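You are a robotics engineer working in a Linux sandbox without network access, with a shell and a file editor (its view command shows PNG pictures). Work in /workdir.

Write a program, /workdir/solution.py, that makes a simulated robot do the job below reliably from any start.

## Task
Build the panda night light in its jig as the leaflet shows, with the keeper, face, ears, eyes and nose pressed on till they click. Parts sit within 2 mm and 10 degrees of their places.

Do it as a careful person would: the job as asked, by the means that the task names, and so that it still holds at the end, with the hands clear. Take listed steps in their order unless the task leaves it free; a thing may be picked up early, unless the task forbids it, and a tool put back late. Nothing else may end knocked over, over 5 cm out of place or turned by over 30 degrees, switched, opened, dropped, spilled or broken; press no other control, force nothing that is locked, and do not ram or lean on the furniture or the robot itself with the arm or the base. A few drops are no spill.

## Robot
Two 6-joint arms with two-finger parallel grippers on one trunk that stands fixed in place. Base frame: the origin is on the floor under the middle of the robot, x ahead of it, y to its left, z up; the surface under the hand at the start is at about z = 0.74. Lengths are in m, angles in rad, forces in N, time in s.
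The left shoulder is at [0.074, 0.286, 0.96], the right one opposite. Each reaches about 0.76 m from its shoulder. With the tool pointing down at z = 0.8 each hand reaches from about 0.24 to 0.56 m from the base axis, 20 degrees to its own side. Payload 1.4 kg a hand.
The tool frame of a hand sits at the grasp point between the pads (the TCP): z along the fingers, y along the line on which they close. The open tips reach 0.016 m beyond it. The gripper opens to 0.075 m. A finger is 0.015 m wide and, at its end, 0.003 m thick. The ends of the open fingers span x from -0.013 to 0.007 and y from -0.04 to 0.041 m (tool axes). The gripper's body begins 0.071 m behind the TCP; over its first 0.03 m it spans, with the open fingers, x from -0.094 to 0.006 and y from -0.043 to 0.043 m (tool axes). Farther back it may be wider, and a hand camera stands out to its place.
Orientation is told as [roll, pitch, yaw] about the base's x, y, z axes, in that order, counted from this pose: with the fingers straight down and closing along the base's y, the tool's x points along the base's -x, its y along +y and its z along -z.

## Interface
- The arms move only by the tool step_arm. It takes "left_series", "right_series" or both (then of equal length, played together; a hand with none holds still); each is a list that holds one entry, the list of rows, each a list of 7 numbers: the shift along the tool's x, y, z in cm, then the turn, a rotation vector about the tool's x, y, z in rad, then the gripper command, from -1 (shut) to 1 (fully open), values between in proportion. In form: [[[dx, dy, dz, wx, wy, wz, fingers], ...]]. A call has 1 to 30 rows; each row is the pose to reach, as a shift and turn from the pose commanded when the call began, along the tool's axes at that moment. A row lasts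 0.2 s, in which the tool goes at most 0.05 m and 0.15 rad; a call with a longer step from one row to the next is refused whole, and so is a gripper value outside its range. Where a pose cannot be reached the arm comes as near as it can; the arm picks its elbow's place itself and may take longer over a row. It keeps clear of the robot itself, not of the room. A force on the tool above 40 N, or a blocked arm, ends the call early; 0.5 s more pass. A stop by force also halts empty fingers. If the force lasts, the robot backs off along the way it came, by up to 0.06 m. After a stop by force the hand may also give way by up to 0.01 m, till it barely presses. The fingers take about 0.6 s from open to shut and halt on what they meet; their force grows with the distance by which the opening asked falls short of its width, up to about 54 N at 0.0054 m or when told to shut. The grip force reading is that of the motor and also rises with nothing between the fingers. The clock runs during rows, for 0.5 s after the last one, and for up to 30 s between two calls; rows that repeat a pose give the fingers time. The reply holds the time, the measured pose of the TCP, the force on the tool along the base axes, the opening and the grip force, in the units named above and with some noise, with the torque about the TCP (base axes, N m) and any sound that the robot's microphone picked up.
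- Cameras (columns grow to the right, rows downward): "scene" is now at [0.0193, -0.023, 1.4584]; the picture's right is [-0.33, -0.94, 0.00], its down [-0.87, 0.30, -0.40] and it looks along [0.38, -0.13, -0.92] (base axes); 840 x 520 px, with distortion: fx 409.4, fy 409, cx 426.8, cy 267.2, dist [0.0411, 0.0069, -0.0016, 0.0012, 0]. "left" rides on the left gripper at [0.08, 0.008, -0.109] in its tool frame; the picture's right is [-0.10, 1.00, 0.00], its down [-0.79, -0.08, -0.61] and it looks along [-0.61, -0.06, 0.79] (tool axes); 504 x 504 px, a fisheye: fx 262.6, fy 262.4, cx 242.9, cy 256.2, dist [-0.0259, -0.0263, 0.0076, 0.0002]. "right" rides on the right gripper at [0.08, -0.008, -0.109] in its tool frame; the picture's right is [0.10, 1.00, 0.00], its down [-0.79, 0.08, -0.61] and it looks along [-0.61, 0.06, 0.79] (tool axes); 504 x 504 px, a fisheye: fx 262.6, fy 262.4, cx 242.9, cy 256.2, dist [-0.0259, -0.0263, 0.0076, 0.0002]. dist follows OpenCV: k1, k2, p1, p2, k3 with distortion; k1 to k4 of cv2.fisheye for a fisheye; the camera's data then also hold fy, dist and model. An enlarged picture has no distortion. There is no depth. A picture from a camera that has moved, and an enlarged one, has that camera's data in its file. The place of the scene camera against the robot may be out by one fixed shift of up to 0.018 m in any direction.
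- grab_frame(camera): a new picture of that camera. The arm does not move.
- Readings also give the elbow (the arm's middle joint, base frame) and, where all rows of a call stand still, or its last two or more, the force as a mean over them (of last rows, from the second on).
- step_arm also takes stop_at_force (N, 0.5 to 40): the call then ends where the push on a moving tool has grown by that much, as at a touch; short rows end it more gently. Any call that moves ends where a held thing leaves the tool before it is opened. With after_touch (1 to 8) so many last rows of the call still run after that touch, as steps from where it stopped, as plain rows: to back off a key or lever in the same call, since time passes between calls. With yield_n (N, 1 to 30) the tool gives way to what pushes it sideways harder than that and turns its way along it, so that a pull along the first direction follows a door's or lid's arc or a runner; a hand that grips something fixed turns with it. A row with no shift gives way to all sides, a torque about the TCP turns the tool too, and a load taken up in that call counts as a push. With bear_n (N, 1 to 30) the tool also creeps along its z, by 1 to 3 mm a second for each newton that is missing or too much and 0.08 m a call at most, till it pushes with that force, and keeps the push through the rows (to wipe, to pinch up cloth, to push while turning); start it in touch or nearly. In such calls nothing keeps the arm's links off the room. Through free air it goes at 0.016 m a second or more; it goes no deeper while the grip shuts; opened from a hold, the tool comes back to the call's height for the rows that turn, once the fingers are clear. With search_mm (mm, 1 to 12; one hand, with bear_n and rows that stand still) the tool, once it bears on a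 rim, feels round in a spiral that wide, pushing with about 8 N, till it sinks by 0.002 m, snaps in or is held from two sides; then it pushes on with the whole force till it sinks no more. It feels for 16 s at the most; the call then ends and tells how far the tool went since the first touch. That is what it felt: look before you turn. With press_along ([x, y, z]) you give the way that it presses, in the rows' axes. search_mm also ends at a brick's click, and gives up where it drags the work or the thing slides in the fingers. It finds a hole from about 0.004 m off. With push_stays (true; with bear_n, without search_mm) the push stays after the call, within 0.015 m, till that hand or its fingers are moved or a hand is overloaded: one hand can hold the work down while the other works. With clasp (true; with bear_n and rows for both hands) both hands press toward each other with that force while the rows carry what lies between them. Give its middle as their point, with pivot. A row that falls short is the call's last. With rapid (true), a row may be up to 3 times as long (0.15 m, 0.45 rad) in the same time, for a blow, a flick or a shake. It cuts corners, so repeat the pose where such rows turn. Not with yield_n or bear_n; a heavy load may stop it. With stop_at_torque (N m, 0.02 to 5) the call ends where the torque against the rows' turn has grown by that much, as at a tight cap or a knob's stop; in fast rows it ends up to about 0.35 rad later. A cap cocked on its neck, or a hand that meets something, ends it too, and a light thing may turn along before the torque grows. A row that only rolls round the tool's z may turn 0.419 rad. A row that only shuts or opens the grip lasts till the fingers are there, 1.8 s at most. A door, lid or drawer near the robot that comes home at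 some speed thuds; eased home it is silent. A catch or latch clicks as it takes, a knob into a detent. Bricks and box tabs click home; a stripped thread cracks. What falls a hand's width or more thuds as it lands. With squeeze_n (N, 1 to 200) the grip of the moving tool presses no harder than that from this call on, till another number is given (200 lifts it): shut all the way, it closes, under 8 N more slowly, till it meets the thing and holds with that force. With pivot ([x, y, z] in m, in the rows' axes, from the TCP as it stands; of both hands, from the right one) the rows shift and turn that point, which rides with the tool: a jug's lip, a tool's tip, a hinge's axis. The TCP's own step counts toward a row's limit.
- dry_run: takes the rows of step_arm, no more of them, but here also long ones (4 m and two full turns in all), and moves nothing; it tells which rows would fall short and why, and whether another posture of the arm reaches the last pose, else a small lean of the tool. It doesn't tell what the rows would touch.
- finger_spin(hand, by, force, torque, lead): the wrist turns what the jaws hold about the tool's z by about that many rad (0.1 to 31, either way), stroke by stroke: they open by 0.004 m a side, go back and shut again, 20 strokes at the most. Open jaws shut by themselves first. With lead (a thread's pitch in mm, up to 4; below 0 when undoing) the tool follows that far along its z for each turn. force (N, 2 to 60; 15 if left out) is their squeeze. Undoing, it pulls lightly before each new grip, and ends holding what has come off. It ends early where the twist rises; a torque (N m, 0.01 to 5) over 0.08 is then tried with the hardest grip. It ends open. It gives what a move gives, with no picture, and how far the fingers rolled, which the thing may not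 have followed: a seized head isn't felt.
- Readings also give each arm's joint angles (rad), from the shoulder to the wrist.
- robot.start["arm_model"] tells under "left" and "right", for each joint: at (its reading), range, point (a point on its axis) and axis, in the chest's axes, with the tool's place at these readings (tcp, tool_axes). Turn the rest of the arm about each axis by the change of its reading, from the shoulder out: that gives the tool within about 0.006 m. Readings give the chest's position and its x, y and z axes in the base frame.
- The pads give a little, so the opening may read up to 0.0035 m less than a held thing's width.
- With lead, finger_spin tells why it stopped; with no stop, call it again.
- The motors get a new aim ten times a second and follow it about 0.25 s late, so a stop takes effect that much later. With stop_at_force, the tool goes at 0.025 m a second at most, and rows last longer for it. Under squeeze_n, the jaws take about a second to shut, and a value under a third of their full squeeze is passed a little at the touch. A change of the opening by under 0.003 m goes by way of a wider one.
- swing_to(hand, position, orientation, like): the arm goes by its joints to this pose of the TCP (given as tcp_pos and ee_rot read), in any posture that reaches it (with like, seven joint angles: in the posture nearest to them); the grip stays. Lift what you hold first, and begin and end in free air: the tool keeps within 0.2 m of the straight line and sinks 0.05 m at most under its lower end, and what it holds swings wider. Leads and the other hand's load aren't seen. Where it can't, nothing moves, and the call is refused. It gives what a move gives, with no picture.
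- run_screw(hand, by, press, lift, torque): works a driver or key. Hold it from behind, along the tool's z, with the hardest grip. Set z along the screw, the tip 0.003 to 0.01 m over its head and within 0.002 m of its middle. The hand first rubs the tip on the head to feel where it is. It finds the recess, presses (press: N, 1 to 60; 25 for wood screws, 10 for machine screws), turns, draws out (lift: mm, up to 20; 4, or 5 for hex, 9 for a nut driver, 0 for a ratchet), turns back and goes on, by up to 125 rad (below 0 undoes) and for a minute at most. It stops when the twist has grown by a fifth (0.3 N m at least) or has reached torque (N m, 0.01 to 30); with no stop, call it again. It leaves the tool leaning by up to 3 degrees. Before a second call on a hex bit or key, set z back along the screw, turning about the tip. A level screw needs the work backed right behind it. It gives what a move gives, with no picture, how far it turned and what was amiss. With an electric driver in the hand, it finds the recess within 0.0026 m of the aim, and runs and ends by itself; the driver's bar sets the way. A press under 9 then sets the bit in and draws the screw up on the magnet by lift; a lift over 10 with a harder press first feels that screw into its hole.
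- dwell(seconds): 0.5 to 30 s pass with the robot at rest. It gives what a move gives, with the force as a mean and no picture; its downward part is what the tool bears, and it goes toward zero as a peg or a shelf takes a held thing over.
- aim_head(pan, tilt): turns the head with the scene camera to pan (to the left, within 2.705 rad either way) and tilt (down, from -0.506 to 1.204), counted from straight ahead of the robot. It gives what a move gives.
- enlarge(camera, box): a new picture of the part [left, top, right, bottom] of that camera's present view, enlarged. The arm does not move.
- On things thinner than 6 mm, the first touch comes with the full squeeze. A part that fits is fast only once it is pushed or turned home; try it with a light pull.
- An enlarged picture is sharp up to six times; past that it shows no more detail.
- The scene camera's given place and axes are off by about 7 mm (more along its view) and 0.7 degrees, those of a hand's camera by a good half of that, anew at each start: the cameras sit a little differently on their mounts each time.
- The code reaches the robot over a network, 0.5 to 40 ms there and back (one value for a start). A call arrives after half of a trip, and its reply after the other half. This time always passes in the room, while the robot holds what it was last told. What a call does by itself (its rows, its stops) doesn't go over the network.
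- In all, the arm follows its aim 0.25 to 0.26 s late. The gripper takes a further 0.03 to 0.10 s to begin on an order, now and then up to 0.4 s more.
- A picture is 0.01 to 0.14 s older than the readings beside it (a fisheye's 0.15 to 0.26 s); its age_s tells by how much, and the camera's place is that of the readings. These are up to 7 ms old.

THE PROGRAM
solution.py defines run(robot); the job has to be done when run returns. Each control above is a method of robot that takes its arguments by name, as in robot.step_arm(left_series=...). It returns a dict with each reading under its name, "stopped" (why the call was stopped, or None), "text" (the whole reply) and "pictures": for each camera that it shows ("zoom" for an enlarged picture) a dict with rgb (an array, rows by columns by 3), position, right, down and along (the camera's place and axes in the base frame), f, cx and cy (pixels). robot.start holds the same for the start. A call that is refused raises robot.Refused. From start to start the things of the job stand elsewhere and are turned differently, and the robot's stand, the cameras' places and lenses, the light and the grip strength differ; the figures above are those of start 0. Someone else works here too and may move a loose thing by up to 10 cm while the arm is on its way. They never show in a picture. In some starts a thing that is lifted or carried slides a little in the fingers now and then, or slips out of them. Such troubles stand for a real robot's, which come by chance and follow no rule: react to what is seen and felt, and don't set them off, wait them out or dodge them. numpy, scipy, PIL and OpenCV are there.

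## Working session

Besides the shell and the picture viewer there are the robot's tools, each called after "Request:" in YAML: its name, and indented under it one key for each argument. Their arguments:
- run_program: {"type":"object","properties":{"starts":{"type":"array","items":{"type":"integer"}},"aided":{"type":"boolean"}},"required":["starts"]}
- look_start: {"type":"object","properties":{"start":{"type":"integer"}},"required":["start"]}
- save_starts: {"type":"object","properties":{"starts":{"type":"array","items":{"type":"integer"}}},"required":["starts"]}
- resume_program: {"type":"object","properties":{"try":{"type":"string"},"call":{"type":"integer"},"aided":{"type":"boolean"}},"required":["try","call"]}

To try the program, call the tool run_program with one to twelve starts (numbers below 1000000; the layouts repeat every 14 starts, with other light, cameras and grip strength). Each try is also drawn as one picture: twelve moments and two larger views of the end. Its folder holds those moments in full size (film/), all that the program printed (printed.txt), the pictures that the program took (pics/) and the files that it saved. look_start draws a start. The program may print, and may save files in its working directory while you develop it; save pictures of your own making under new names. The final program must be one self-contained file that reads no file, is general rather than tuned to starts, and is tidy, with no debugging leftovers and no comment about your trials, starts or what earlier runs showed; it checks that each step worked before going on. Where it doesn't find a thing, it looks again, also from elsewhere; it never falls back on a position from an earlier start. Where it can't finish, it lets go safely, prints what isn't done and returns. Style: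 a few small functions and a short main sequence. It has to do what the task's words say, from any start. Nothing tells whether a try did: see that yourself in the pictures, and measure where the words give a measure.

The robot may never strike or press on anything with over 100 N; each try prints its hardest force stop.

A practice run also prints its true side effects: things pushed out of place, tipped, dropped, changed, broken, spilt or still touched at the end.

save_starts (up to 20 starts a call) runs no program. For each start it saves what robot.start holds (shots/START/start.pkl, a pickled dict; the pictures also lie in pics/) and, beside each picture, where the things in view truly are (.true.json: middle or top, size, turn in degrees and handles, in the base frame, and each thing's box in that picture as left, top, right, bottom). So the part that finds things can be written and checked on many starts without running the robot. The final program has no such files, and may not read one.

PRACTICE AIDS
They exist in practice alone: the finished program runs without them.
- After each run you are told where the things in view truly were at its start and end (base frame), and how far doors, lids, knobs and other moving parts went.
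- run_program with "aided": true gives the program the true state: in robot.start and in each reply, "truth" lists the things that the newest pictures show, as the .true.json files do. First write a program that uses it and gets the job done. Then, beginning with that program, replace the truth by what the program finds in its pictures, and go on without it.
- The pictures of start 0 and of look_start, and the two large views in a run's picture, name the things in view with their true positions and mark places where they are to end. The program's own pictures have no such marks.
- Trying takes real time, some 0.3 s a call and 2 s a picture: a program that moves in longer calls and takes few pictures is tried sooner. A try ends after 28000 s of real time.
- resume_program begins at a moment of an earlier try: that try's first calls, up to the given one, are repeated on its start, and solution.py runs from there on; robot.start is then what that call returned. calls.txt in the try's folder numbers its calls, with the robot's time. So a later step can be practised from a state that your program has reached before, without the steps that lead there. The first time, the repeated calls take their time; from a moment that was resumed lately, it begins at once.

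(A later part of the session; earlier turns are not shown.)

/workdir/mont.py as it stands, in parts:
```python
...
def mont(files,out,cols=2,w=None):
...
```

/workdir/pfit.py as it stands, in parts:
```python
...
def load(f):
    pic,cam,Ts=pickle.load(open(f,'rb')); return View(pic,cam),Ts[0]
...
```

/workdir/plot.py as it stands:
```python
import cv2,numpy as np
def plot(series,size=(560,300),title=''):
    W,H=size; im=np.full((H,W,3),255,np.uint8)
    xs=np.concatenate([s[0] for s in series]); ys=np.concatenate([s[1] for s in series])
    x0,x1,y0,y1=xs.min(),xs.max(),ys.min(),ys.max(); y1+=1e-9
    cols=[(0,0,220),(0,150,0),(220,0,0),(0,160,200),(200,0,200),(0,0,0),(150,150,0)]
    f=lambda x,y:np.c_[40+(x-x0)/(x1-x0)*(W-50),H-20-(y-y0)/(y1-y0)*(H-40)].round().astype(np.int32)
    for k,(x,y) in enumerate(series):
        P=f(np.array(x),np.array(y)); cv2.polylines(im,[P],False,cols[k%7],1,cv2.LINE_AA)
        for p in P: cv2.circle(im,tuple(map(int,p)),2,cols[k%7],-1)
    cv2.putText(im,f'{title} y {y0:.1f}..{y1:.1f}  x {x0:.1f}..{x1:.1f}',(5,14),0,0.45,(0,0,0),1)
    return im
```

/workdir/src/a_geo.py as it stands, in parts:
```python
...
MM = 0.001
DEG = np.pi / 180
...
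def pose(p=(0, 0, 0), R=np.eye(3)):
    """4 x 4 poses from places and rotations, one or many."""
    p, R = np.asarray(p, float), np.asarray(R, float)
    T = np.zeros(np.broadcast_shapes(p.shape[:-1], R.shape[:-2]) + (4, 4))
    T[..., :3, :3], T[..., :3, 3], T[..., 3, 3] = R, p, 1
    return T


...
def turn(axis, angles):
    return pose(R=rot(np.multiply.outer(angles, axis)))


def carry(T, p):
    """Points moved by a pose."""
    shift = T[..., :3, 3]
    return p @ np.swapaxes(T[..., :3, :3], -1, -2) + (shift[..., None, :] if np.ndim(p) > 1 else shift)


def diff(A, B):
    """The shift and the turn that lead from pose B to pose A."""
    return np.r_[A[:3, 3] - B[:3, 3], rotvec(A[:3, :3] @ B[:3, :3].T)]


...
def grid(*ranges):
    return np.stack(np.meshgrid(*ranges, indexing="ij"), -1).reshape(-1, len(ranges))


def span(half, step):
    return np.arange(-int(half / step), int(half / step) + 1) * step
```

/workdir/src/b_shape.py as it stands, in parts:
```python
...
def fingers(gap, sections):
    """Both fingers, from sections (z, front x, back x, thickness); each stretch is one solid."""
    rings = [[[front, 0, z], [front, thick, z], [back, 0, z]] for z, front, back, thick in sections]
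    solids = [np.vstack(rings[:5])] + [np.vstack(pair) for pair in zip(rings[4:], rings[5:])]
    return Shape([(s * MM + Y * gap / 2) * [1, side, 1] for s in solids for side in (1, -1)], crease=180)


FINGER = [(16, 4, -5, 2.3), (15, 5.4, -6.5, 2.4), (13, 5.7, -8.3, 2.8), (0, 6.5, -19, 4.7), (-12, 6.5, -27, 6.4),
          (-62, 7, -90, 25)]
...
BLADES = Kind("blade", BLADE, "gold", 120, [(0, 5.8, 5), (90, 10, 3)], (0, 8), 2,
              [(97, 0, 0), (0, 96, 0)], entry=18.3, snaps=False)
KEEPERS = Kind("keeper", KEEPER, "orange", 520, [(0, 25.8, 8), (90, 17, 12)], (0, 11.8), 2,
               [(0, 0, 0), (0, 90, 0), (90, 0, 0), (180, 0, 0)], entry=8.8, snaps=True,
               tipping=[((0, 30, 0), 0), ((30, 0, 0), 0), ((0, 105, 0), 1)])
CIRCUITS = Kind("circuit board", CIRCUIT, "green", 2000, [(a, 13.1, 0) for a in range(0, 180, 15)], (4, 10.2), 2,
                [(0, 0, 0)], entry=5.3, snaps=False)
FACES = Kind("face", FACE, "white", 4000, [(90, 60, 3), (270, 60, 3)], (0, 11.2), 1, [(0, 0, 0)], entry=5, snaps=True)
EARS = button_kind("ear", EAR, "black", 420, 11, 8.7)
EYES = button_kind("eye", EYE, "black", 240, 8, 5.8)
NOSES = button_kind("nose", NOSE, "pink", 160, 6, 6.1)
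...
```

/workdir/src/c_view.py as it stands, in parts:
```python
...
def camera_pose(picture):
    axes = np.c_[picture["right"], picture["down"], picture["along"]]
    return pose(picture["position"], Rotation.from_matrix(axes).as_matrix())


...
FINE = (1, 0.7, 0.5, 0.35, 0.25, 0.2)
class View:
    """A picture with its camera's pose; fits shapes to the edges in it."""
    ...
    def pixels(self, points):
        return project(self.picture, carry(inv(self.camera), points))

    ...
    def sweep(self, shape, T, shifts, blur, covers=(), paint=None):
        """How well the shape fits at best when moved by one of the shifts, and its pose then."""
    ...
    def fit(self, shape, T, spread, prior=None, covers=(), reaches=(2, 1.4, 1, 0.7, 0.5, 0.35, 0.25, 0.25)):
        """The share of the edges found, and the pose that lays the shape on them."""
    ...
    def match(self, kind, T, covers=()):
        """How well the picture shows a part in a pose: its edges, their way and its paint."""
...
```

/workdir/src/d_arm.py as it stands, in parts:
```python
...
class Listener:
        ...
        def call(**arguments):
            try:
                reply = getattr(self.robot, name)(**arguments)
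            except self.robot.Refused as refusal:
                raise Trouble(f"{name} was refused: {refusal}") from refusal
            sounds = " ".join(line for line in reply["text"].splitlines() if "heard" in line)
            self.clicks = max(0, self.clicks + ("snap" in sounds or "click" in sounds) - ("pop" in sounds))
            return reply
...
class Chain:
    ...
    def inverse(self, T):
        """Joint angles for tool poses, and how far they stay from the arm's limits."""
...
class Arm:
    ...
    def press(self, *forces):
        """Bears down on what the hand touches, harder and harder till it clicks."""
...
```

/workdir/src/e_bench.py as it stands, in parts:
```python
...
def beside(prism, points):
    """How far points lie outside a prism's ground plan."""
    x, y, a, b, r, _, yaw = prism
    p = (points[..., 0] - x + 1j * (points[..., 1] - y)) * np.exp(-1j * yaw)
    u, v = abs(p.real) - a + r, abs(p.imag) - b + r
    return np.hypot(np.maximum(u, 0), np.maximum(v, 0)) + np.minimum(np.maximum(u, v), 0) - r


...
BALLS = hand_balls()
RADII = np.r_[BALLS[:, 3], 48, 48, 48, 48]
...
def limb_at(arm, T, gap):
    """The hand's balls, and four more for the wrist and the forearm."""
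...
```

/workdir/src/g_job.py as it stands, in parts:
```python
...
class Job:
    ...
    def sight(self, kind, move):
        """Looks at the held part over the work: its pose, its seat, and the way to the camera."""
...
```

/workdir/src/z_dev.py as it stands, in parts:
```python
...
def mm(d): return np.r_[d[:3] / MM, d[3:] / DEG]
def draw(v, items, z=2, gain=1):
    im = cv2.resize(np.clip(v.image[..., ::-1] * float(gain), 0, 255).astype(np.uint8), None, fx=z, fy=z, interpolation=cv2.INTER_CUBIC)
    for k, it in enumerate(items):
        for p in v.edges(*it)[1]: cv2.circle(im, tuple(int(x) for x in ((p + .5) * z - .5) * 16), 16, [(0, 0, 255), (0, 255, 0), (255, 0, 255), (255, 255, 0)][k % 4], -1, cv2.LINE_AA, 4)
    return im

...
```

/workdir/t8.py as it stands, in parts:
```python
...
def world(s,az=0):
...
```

View /workdir/m.png

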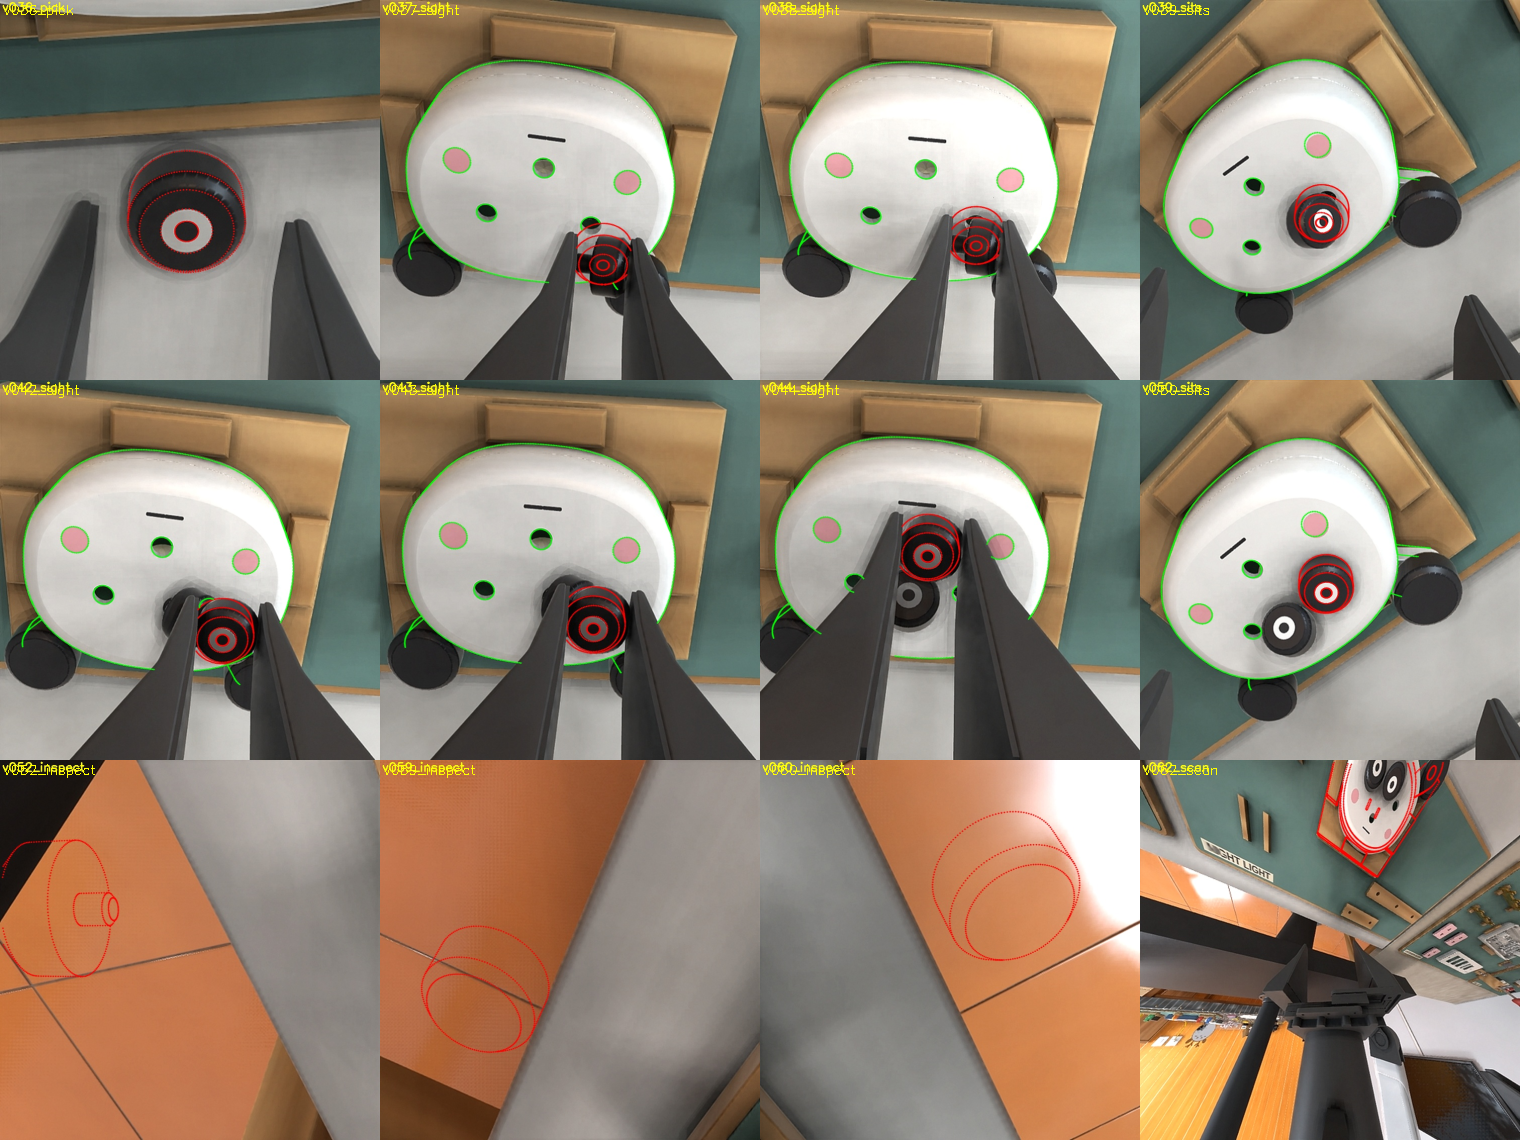

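```bash
cd /workdir
cat > t17.py <<'EOF'
from t8 import *
import re
B,arms,parts=world(9); arm=arms[1]
PL=(62,0,100,440,0,870,0)
for op,yaw,pitch,roll,Ts,t in pickle.load(open('runs/024_start9/dry.pkl','rb')):
    m=[int(x) for x in re.findall(r'row (\d+): the arm would meet',t)]
    if not m: print(op,yaw,pitch,roll,t[:80]); continue
    T=Ts[max(m[0]-2,0)]; P=limb_at(arm,T,op)/MM; out,up=beside(PL,P),P[:,2]-870
    ap=np.where((out>0)&(up>0),np.hypot(out,up),np.maximum(out,up))-RADII; k=ap.argmin()
    print(op,yaw,pitch,roll,'row',m[0],'last ok clear %.0f'%ap[k],BALLS[k,:4].round() if k<len(BALLS) else k,'out %.0f up %.0f'%(out[k],up[k]))
EOF
python3 t17.py | sed 's/  */ /g'; grep -h '^  gap' runs/027_*/log.txt | awk '{printf "%s:%.1f ", $3*1000, ($2-$3)*1000}' | tr ' ' '\n' | sort -n | tr '\n' ' '; grep -h heard runs/02[5-7]*/log.txt | awk '{$1=$2="";print}' | sort | uniq -c
```

```text
0.075 0 0 0 row 26 last ok clear -6 [ 86. 0. -118. 29.] out -78 up 23
0.075 90 0 0 row 14 last ok clear 1 [ -4. 14. -58. 15.] out 16 up -37
0.075 -90 0 0 row 15 last ok clear -4 [ -4. -14. -58. 15.] out 11 up -37
0.075 0 20 0 row 27 last ok clear -7 [ 4. 1. 15. 1.] out -6 up -107
0.075 0 35 0 row 28 last ok clear -15 [ 4. 1. 15. 1.] out -14 up -105
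0.075 90 0 10 row 17 last ok clear -3 [ -4. 14. -58. 15.] out 12 up -29
0.075 90 0 -10 row 12 last ok clear 2 [ -4. 14. -58. 15.] out 17 up -47
0.075 -90 0 10 row 12 last ok clear 2 [ -4. -14. -58. 15.] out 17 up -47
0.075 -90 0 -10 row 17 last ok clear -3 [ -4. -14. -58. 15.] out 12 up -29
0.075 90 30 0 row 15 last ok clear -4 [ -4. 14. -58. 15.] out 11 up -47
0.075 -90 30 0 row 15 last ok clear -4 [ -4. -14. -58. 15.] out 11 up -47
0.075 90 -30 0 row 15 last ok clear -4 [ -4. 14. -58. 15.] out 11 up -43
0.075 45 0 0 row 18 last ok clear -6 [ 86. 0. -118. 29.] out -13 up 23
0.075 -45 0 0 row 18 last ok clear -6 [ 86. 0. -118. 29.] out -13 up 23
0.075 115 0 0 row 8 last ok clear 17 [-81. 6. -56. 8.] out 24 up -39
0.075 -115 20 0 right hand would fall short: row 1, 2, 3, 4, 5, 6, 7, 8, 9, 10, 11, 12, 13, 14, 
0.025 0 0 0 row 26 last ok clear -6 [ 86. 0. -118. 29.] out -78 up 23
0.025 90 0 0 row 19 last ok clear -6 [-30. 30. -79. 19.] out 13 up -16
0.025 -90 0 0 row 19 last ok clear -6 [-30. -30. -79. 19.] out 13 up -16
0.025 0 20 0 row 27 last ok clear -7 [ 4. 1. 15. 1.] out -6 up -107
0.025 0 35 0 row 28 last ok clear -15 [ 4. 1. 15. 1.] out -14 up -105
0.025 90 0 10 row 21 last ok clear -2 [-81. 30. -79. 19.] out 17 up -12
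0.025 90 0 -10 row 16 last ok clear -4 [-81. 30. -79. 19.] out 15 up -22
0.025 -90 0 10 right hand would fall short: row 16, 17, 18, 19, 20, 21, 22, 23, 24, 25, 26, 27,
0.025 -90 0 -10 row 21 last ok clear -2 [-81. -30. -79. 19.] out 17 up -12
0.025 90 30 0 row 19 last ok clear -6 [ -7. 30. -79. 19.] out 13 up -30
0.025 -90 30 0 row 19 last ok clear -6 [ -7. -30. -79. 19.] out 13 up -30
0.025 90 -30 0 row 20 last ok clear -11 [-30. 30. -79. 19.] out 8 up -12
0.025 45 0 0 row 21 last ok clear -6 [ 86. 0. -118. 29.] out -28 up 23
0.025 -45 0 0 row 21 last ok clear -6 [ 86. 0. -118. 29.] out -28 up 23
0.025 115 0 0 row 12 last ok clear -2 [-81. 30. -79. 19.] out 17 up -16
0.025 -115 20 0 right hand would fall short: row 1, 2, 3, 4, 5, 6, 7, 8, 9, 10, 11, 12, 13, 14, 
5.8:-0.9 5.8:-1.0 5.8:-1.0 5.8:-1.0 5.8:-1.1 5.8:-1.1 10:-1.1 10:-1.1 12:-1.6 13.1:-0.4 13.1:-0.5 13.1:-0.7 13.1:0.3 16:-0.6 16:-1.4 16:-1.5 16:-1.5 16:-1.8 17:-0.8 17:-0.8 22:-1.2 22:-1.4 22:-1.5 22:-1.7 25.8:-0.6 25.8:-0.7 25.8:-0.7 25.8:-0.7 25.8:-0.8 25.8:-1.0 25.8:-14.5 60:-0.8 60:-1.0       8   heard: pop
     24   heard: snap
      2   heard: thud
```

```bash
cd /workdir && grep -A1 '^cal right' runs/027_start30/log.txt | tail -2 | cut -c1-300; grep '^\[' -A1 runs/027_start30/log.txt | head -4| cut -c1-330; cat > t16.py <<'EOF'
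from t8 import *
d='runs/027_start30/'
B,arms,parts=world(2); arm=arms[1]
pic,mount,(T,)=pickle.load(open(sorted(glob.glob(d+'*fingers.pkl'))[1],'rb')); m=pose(-T[:3,3])@mount
pic,cam,(P,)=pickle.load(open(d+'v019_pick.pkl','rb'))
tr=cam@inv(m); nom=camera_pose(pic)@inv(mount); print(tr,'\n',nom,arm.chain.inverse(nom),mm(diff(tr,nom)))
PL=(62,0,100,440,0,870,0)
for T in (tr,nom):
    P=limb_at(arm,T,.0378)/MM; out,up=beside(PL,P),P[:,2]-870
    ap=np.where((out>0)&(up>0),np.hypot(out,up),np.maximum(out,up))-RADII; k=ap.argmin(); print(ap[k],BALLS[k] if k<len(BALLS) else k,P[k],P[-4:])
print(arm.chain.range, arm.chain.point)
EOF
python3 t16.py
```

```text
cal right 0.64 [ 5.18  2.88  2.22  1.18 -0.54 -0.5 ]
[ 15.12   6.31  19.09  31.69  10.21 -10.47 -15.32   4.67   2.   -13.89 -10.09   4.55   1.37  -1.72  -2.34   1.07   0.22   1.53] (np.float64(-369.0612105393886), np.float64(93.94034468809659), 100, 440, 0, np.float64(94.70985992125324), np.float64(-0.011381262035175395))
[ -9.22 -11.94  18.78   2.36  -9.36 -18.81 -31.64  -3.67   1.37   9.43  -6.47  13.84   0.3   -0.2    0.02   6.38  -8.3    0.69] (np.float64(-375.2853520505118), np.float64(109.47797060321585), 100, 440, 0, np.float64(96.20874025340109), np.float64(-0.011381262035175395))
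fingers 0.6610149734409513 [-3.01 -3.48  3.25]
--
[ 15.12   6.31  19.09  31.69  10.21 -10.47 -15.32   4.67   2.   -13.89 -10.09   4.55   1.37  -1.72  -2.34   1.07   0.22   1.53] (np.float64(-369.0612105393886), np.float64(93.94034468809659), 100, 440, 0, np.float64(94.70985992125324), np.float64(-0.011381262035175395))
[[ 0.81 -0.56  0.15  0.26]
 [-0.58 -0.77  0.25 -0.04]
 [-0.02 -0.3  -0.95  0.79]
 [ 0.    0.    0.    1.  ]] 
 [[ 0.8  -0.58  0.17  0.28]
 [-0.6  -0.74  0.32 -0.03]
 [-0.06 -0.35 -0.93  0.79]
 [ 0.    0.    0.    1.  ]] (array([ 1.01,  0.31,  2.38,  0.09,  1.55, -1.48]), array(0.58)) [-22.72  -8.03  -0.35  -3.91   0.49   1.39]
-20.5779544987997 [-81.  30. -79.  19.   0.] [160.42 -34.32 858.77] [[ 193.91  -54.85  949.85]
 [ 209.67  -25.96  998.86]
 [ 183.36  -74.17 1020.5 ]
 [ 145.05 -144.4  1065.5 ]]
1.6216062856550764 [-81.  30. -79.  19.   0.] [182.62 -28.64 858.49] [[ 214.75  -56.14  948.21]
 [ 230.68  -31.    999.2 ]
 [ 200.6   -78.45 1017.34]
 [ 157.77 -146.02 1062.34]]
[[-2.58  3.02]
 [-1.54  2.06]
 [ 0.03  3.05]
 [-1.54  1.54]
 [ 0.03  3.11]
 [-2.06  2.06]] [[ 0.06 -0.3   0.92]
 [ 0.08 -0.3   0.96]
 [ 0.12 -0.29  1.22]
 [ 0.37 -0.23  1.23]
 [ 0.41 -0.22  1.15]
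 [ 0.37 -0.23  1.12]]
```

```bash
cd /workdir && cat > t18.py <<'EOF'
from dv import *
import re
KIND={k.name:k for k in (BLADES,KEEPERS,CIRCUITS,FACES,EARS,EYES,NOSES)}
for d in sorted(glob.glob('runs/027_start3[0236]/')):
    M={}
    for side,f in zip(('left','right'),sorted(glob.glob(d+'*fingers.pkl'))):
        pic,mount,(T,)=pickle.load(open(f,'rb')); M[side]=pose(-T[:3,3])@mount
    fs=iter(sorted(glob.glob(d+'*sight.pkl'))); out=''
    for l in open(d+'log.txt'):
        m=re.match(r'PLAN (.+?) [\d.]+ (left|right) seat',l)
        if m: kind,side=KIND[m[1]],m[2]; out+=' |'+kind.name[:3]; n=0
        if l.startswith('  gap'): gap=float(l.split()[1])
        if l.startswith('  sight'):
            f=next(fs); n+=1
            if n>3: continue
            pic,cam,Ts=pickle.load(open(f,'rb')); v=View(pic,M[side],[(fingers(gap+MM,FINGER),np.eye(4))])
            out+=' %.2f'%v.match(kind,M[side]@inv(cam)@Ts[0])
    print(d[5:],out)
EOF
python3 t18.py
```

```text
027_start30/  |bla 0.26 0.78 0.73 |bla 0.72 0.67 0.74 |kee 0.39 0.01
027_start32/  |bla 0.63 0.47 -0.20 |bla 0.75 0.73 0.09 |kee 0.83 |cir 1.01 1.02 1.02 |cir 1.02 1.03 1.03
027_start33/  |bla 0.58 0.10 |bla 0.74 0.58 0.65 |kee 0.95 |cir 0.76 0.76 |fac 0.93 0.92 |ear 0.84 0.65 |ear 0.90 0.82 |eye 0.98 0.97 |eye 1.00 0.98 0.95 |nos 0.61 0.56
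027_start36/  |bla 0.60 0.17 |bla 0.82 0.46 |kee 0.89 |cir 0.92 0.90 0.87 |fac 0.91 |ear 0.92 0.84 |ear 0.85 0.82 |eye 0.23 0.34 |eye 0.84 0.82 0.83 |eye 0.98 0.95 |eye
```

```bash
cd /workdir && cat > t19.py <<'EOF'
from dv import *
ims=[]
for d,k,side,kind,gap in (('runs/027_start30/',0,0,BLADES,.0048),('runs/027_start30/',-2,1,KEEPERS,.0251),('runs/027_start33/',-2,1,NOSES,.0104),('runs/027_start36/','v037',1,EYES,.0142)):
    pic,mount,(T,)=pickle.load(open(sorted(glob.glob(d+'*fingers.pkl'))[side],'rb')); m=pose(-T[:3,3])@mount
    f=sorted(glob.glob(d+'*sight.pkl'))[k] if type(k) is int else d+k+'_sight.pkl'
    pic,cam,Ts=pickle.load(open(f,'rb')); v=View(pic,m,[(fingers(gap+MM,FINGER),np.eye(4))]); held=m@inv(cam)@Ts[0]
    give = np.array([0.8 * MM, 0.5 * MM, 0.8 * MM, 0.7 * DEG, 3 * DEG, 0.7 * DEG]); res=[]; t0=time.process_time()
    mid=pose(carry(held,kind.shape.middle))
    for a in span(24,8):
        T=mid@turn(Y,a*DEG)@inv(mid)@held
        near=v.sweep(kind.shape,T,grid(span(4,.5),span(1,.5),span(4,.5))*MM,.6*MM,paint=kind.paint)[1]
        T=v.fit(kind.shape,near,give,reaches=FINE)[1]; res.append((v.match(kind,T),T)); print(f[-15:],a,round(res[-1][0],2),mm(diff(T,held)))
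    print(time.process_time()-t0)
    T=max(res,key=lambda r:r[0])[1]; c=v.pixels(mid[None,:3,3])[0]*2
    ims.append(cv2.getRectSubPix(draw(v,[(kind.shape,held),(kind.shape,T)],2,1.6),(400,400),(float(c[0]),float(c[1]))))
mont(ims,'m.png',4)
EOF
python3 t19.py | sed 's/  */ /g'
```

```text
/v005_sight.pkl -24 0.0 [ -2.36 0.27 -3.75 -0.04 -24.08 -0.01]
/v005_sight.pkl -16 0.0 [ -2.62 0.13 -3.21 0.05 -15.77 0.01]
/v005_sight.pkl -8 0.44 [-3.2 -0.99 -1.86 -0.02 -7.85 -0.03]
/v005_sight.pkl 0 0.26 [-3.61 -0.71 -1.09 -0.19 -0.43 0. ]
/v005_sight.pkl 8 0.0 [-4.7 -0.45 1.01 -0.06 9.28 0.01]
/v005_sight.pkl 16 0.02 [-5.25 -0.38 1.78 0. 15.13 -0.01]
/v005_sight.pkl 24 0.01 [-5.96 -0.22 -0.53 -0.03 23.95 0.03]
0.40680269300000005
/v020_sight.pkl -24 0.6 [ -4.25 -0.05 -2.9 0.09 -21.74 -0.1 ]
/v020_sight.pkl -16 0.72 [ -4.42 -0.16 -0.26 -0.06 -16.03 -0.23]
/v020_sight.pkl -8 0.82 [-2.61 0.12 -2.56 0.12 -8.05 -0.16]
/v020_sight.pkl 0 0.48 [-2.67 -0.06 -0.67 0.06 0.03 -0.49]
/v020_sight.pkl 8 0.29 [-3.13 -1.18 1.99 -0.33 7.03 0.26]
/v020_sight.pkl 16 0.72 [ 3.16 -0.11 0.52 0.12 14.52 -0.28]
/v020_sight.pkl 24 0.59 [-0.42 -0.41 2.16 0.07 24.49 -0.04]
0.42000338000000004
/v050_sight.pkl -24 0.42 [ 0.82 0.22 -3.03 0.02 -23.35 0.01]
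/v050_sight.pkl -16 0.48 [ -0.34 0.05 -0.17 -0.03 -18.01 -0.01]
/v050_sight.pkl -8 0.61 [-0.11 0.03 -0.22 0.02 -1.95 0. ]
/v050_sight.pkl 0 0.61 [-0.03 0. 0.01 0.09 -0.24 0.01]
/v050_sight.pkl 8 0.55 [ 1.69 -0.12 -1.86 0.06 3.95 0.01]
/v050_sight.pkl 16 0.39 [-1.16 0.49 3.56 -0.06 15.4 -0. ]
/v050_sight.pkl 24 0.36 [-0.77 0.48 2.34 0.06 21.4 -0. ]
0.49699062800000005
/v037_sight.pkl -24 0.32 [ -2.85 -0.53 -1.64 -0.03 -23.82 0. ]
/v037_sight.pkl -16 0.31 [ -1.19 0.61 -3.97 0.09 -16.13 0.02]
/v037_sight.pkl -8 0.3 [-3.12 -0.48 2.98 -0.04 -7.89 -0.01]
/v037_sight.pkl 0 0.32 [ 0.07 -0.67 4.09 0.02 -0.5 0. ]
/v037_sight.pkl 8 0.25 [ 1.99 -0.53 1.88 -0.01 9.55 -0. ]
/v037_sight.pkl 16 0.29 [-0.2 0.66 -3.51 0.01 14.52 -0. ]
/v037_sight.pkl 24 0.29 [-0.28 -0.44 -4.24 -0.09 22.96 0.02]
0.42234406400000024
```

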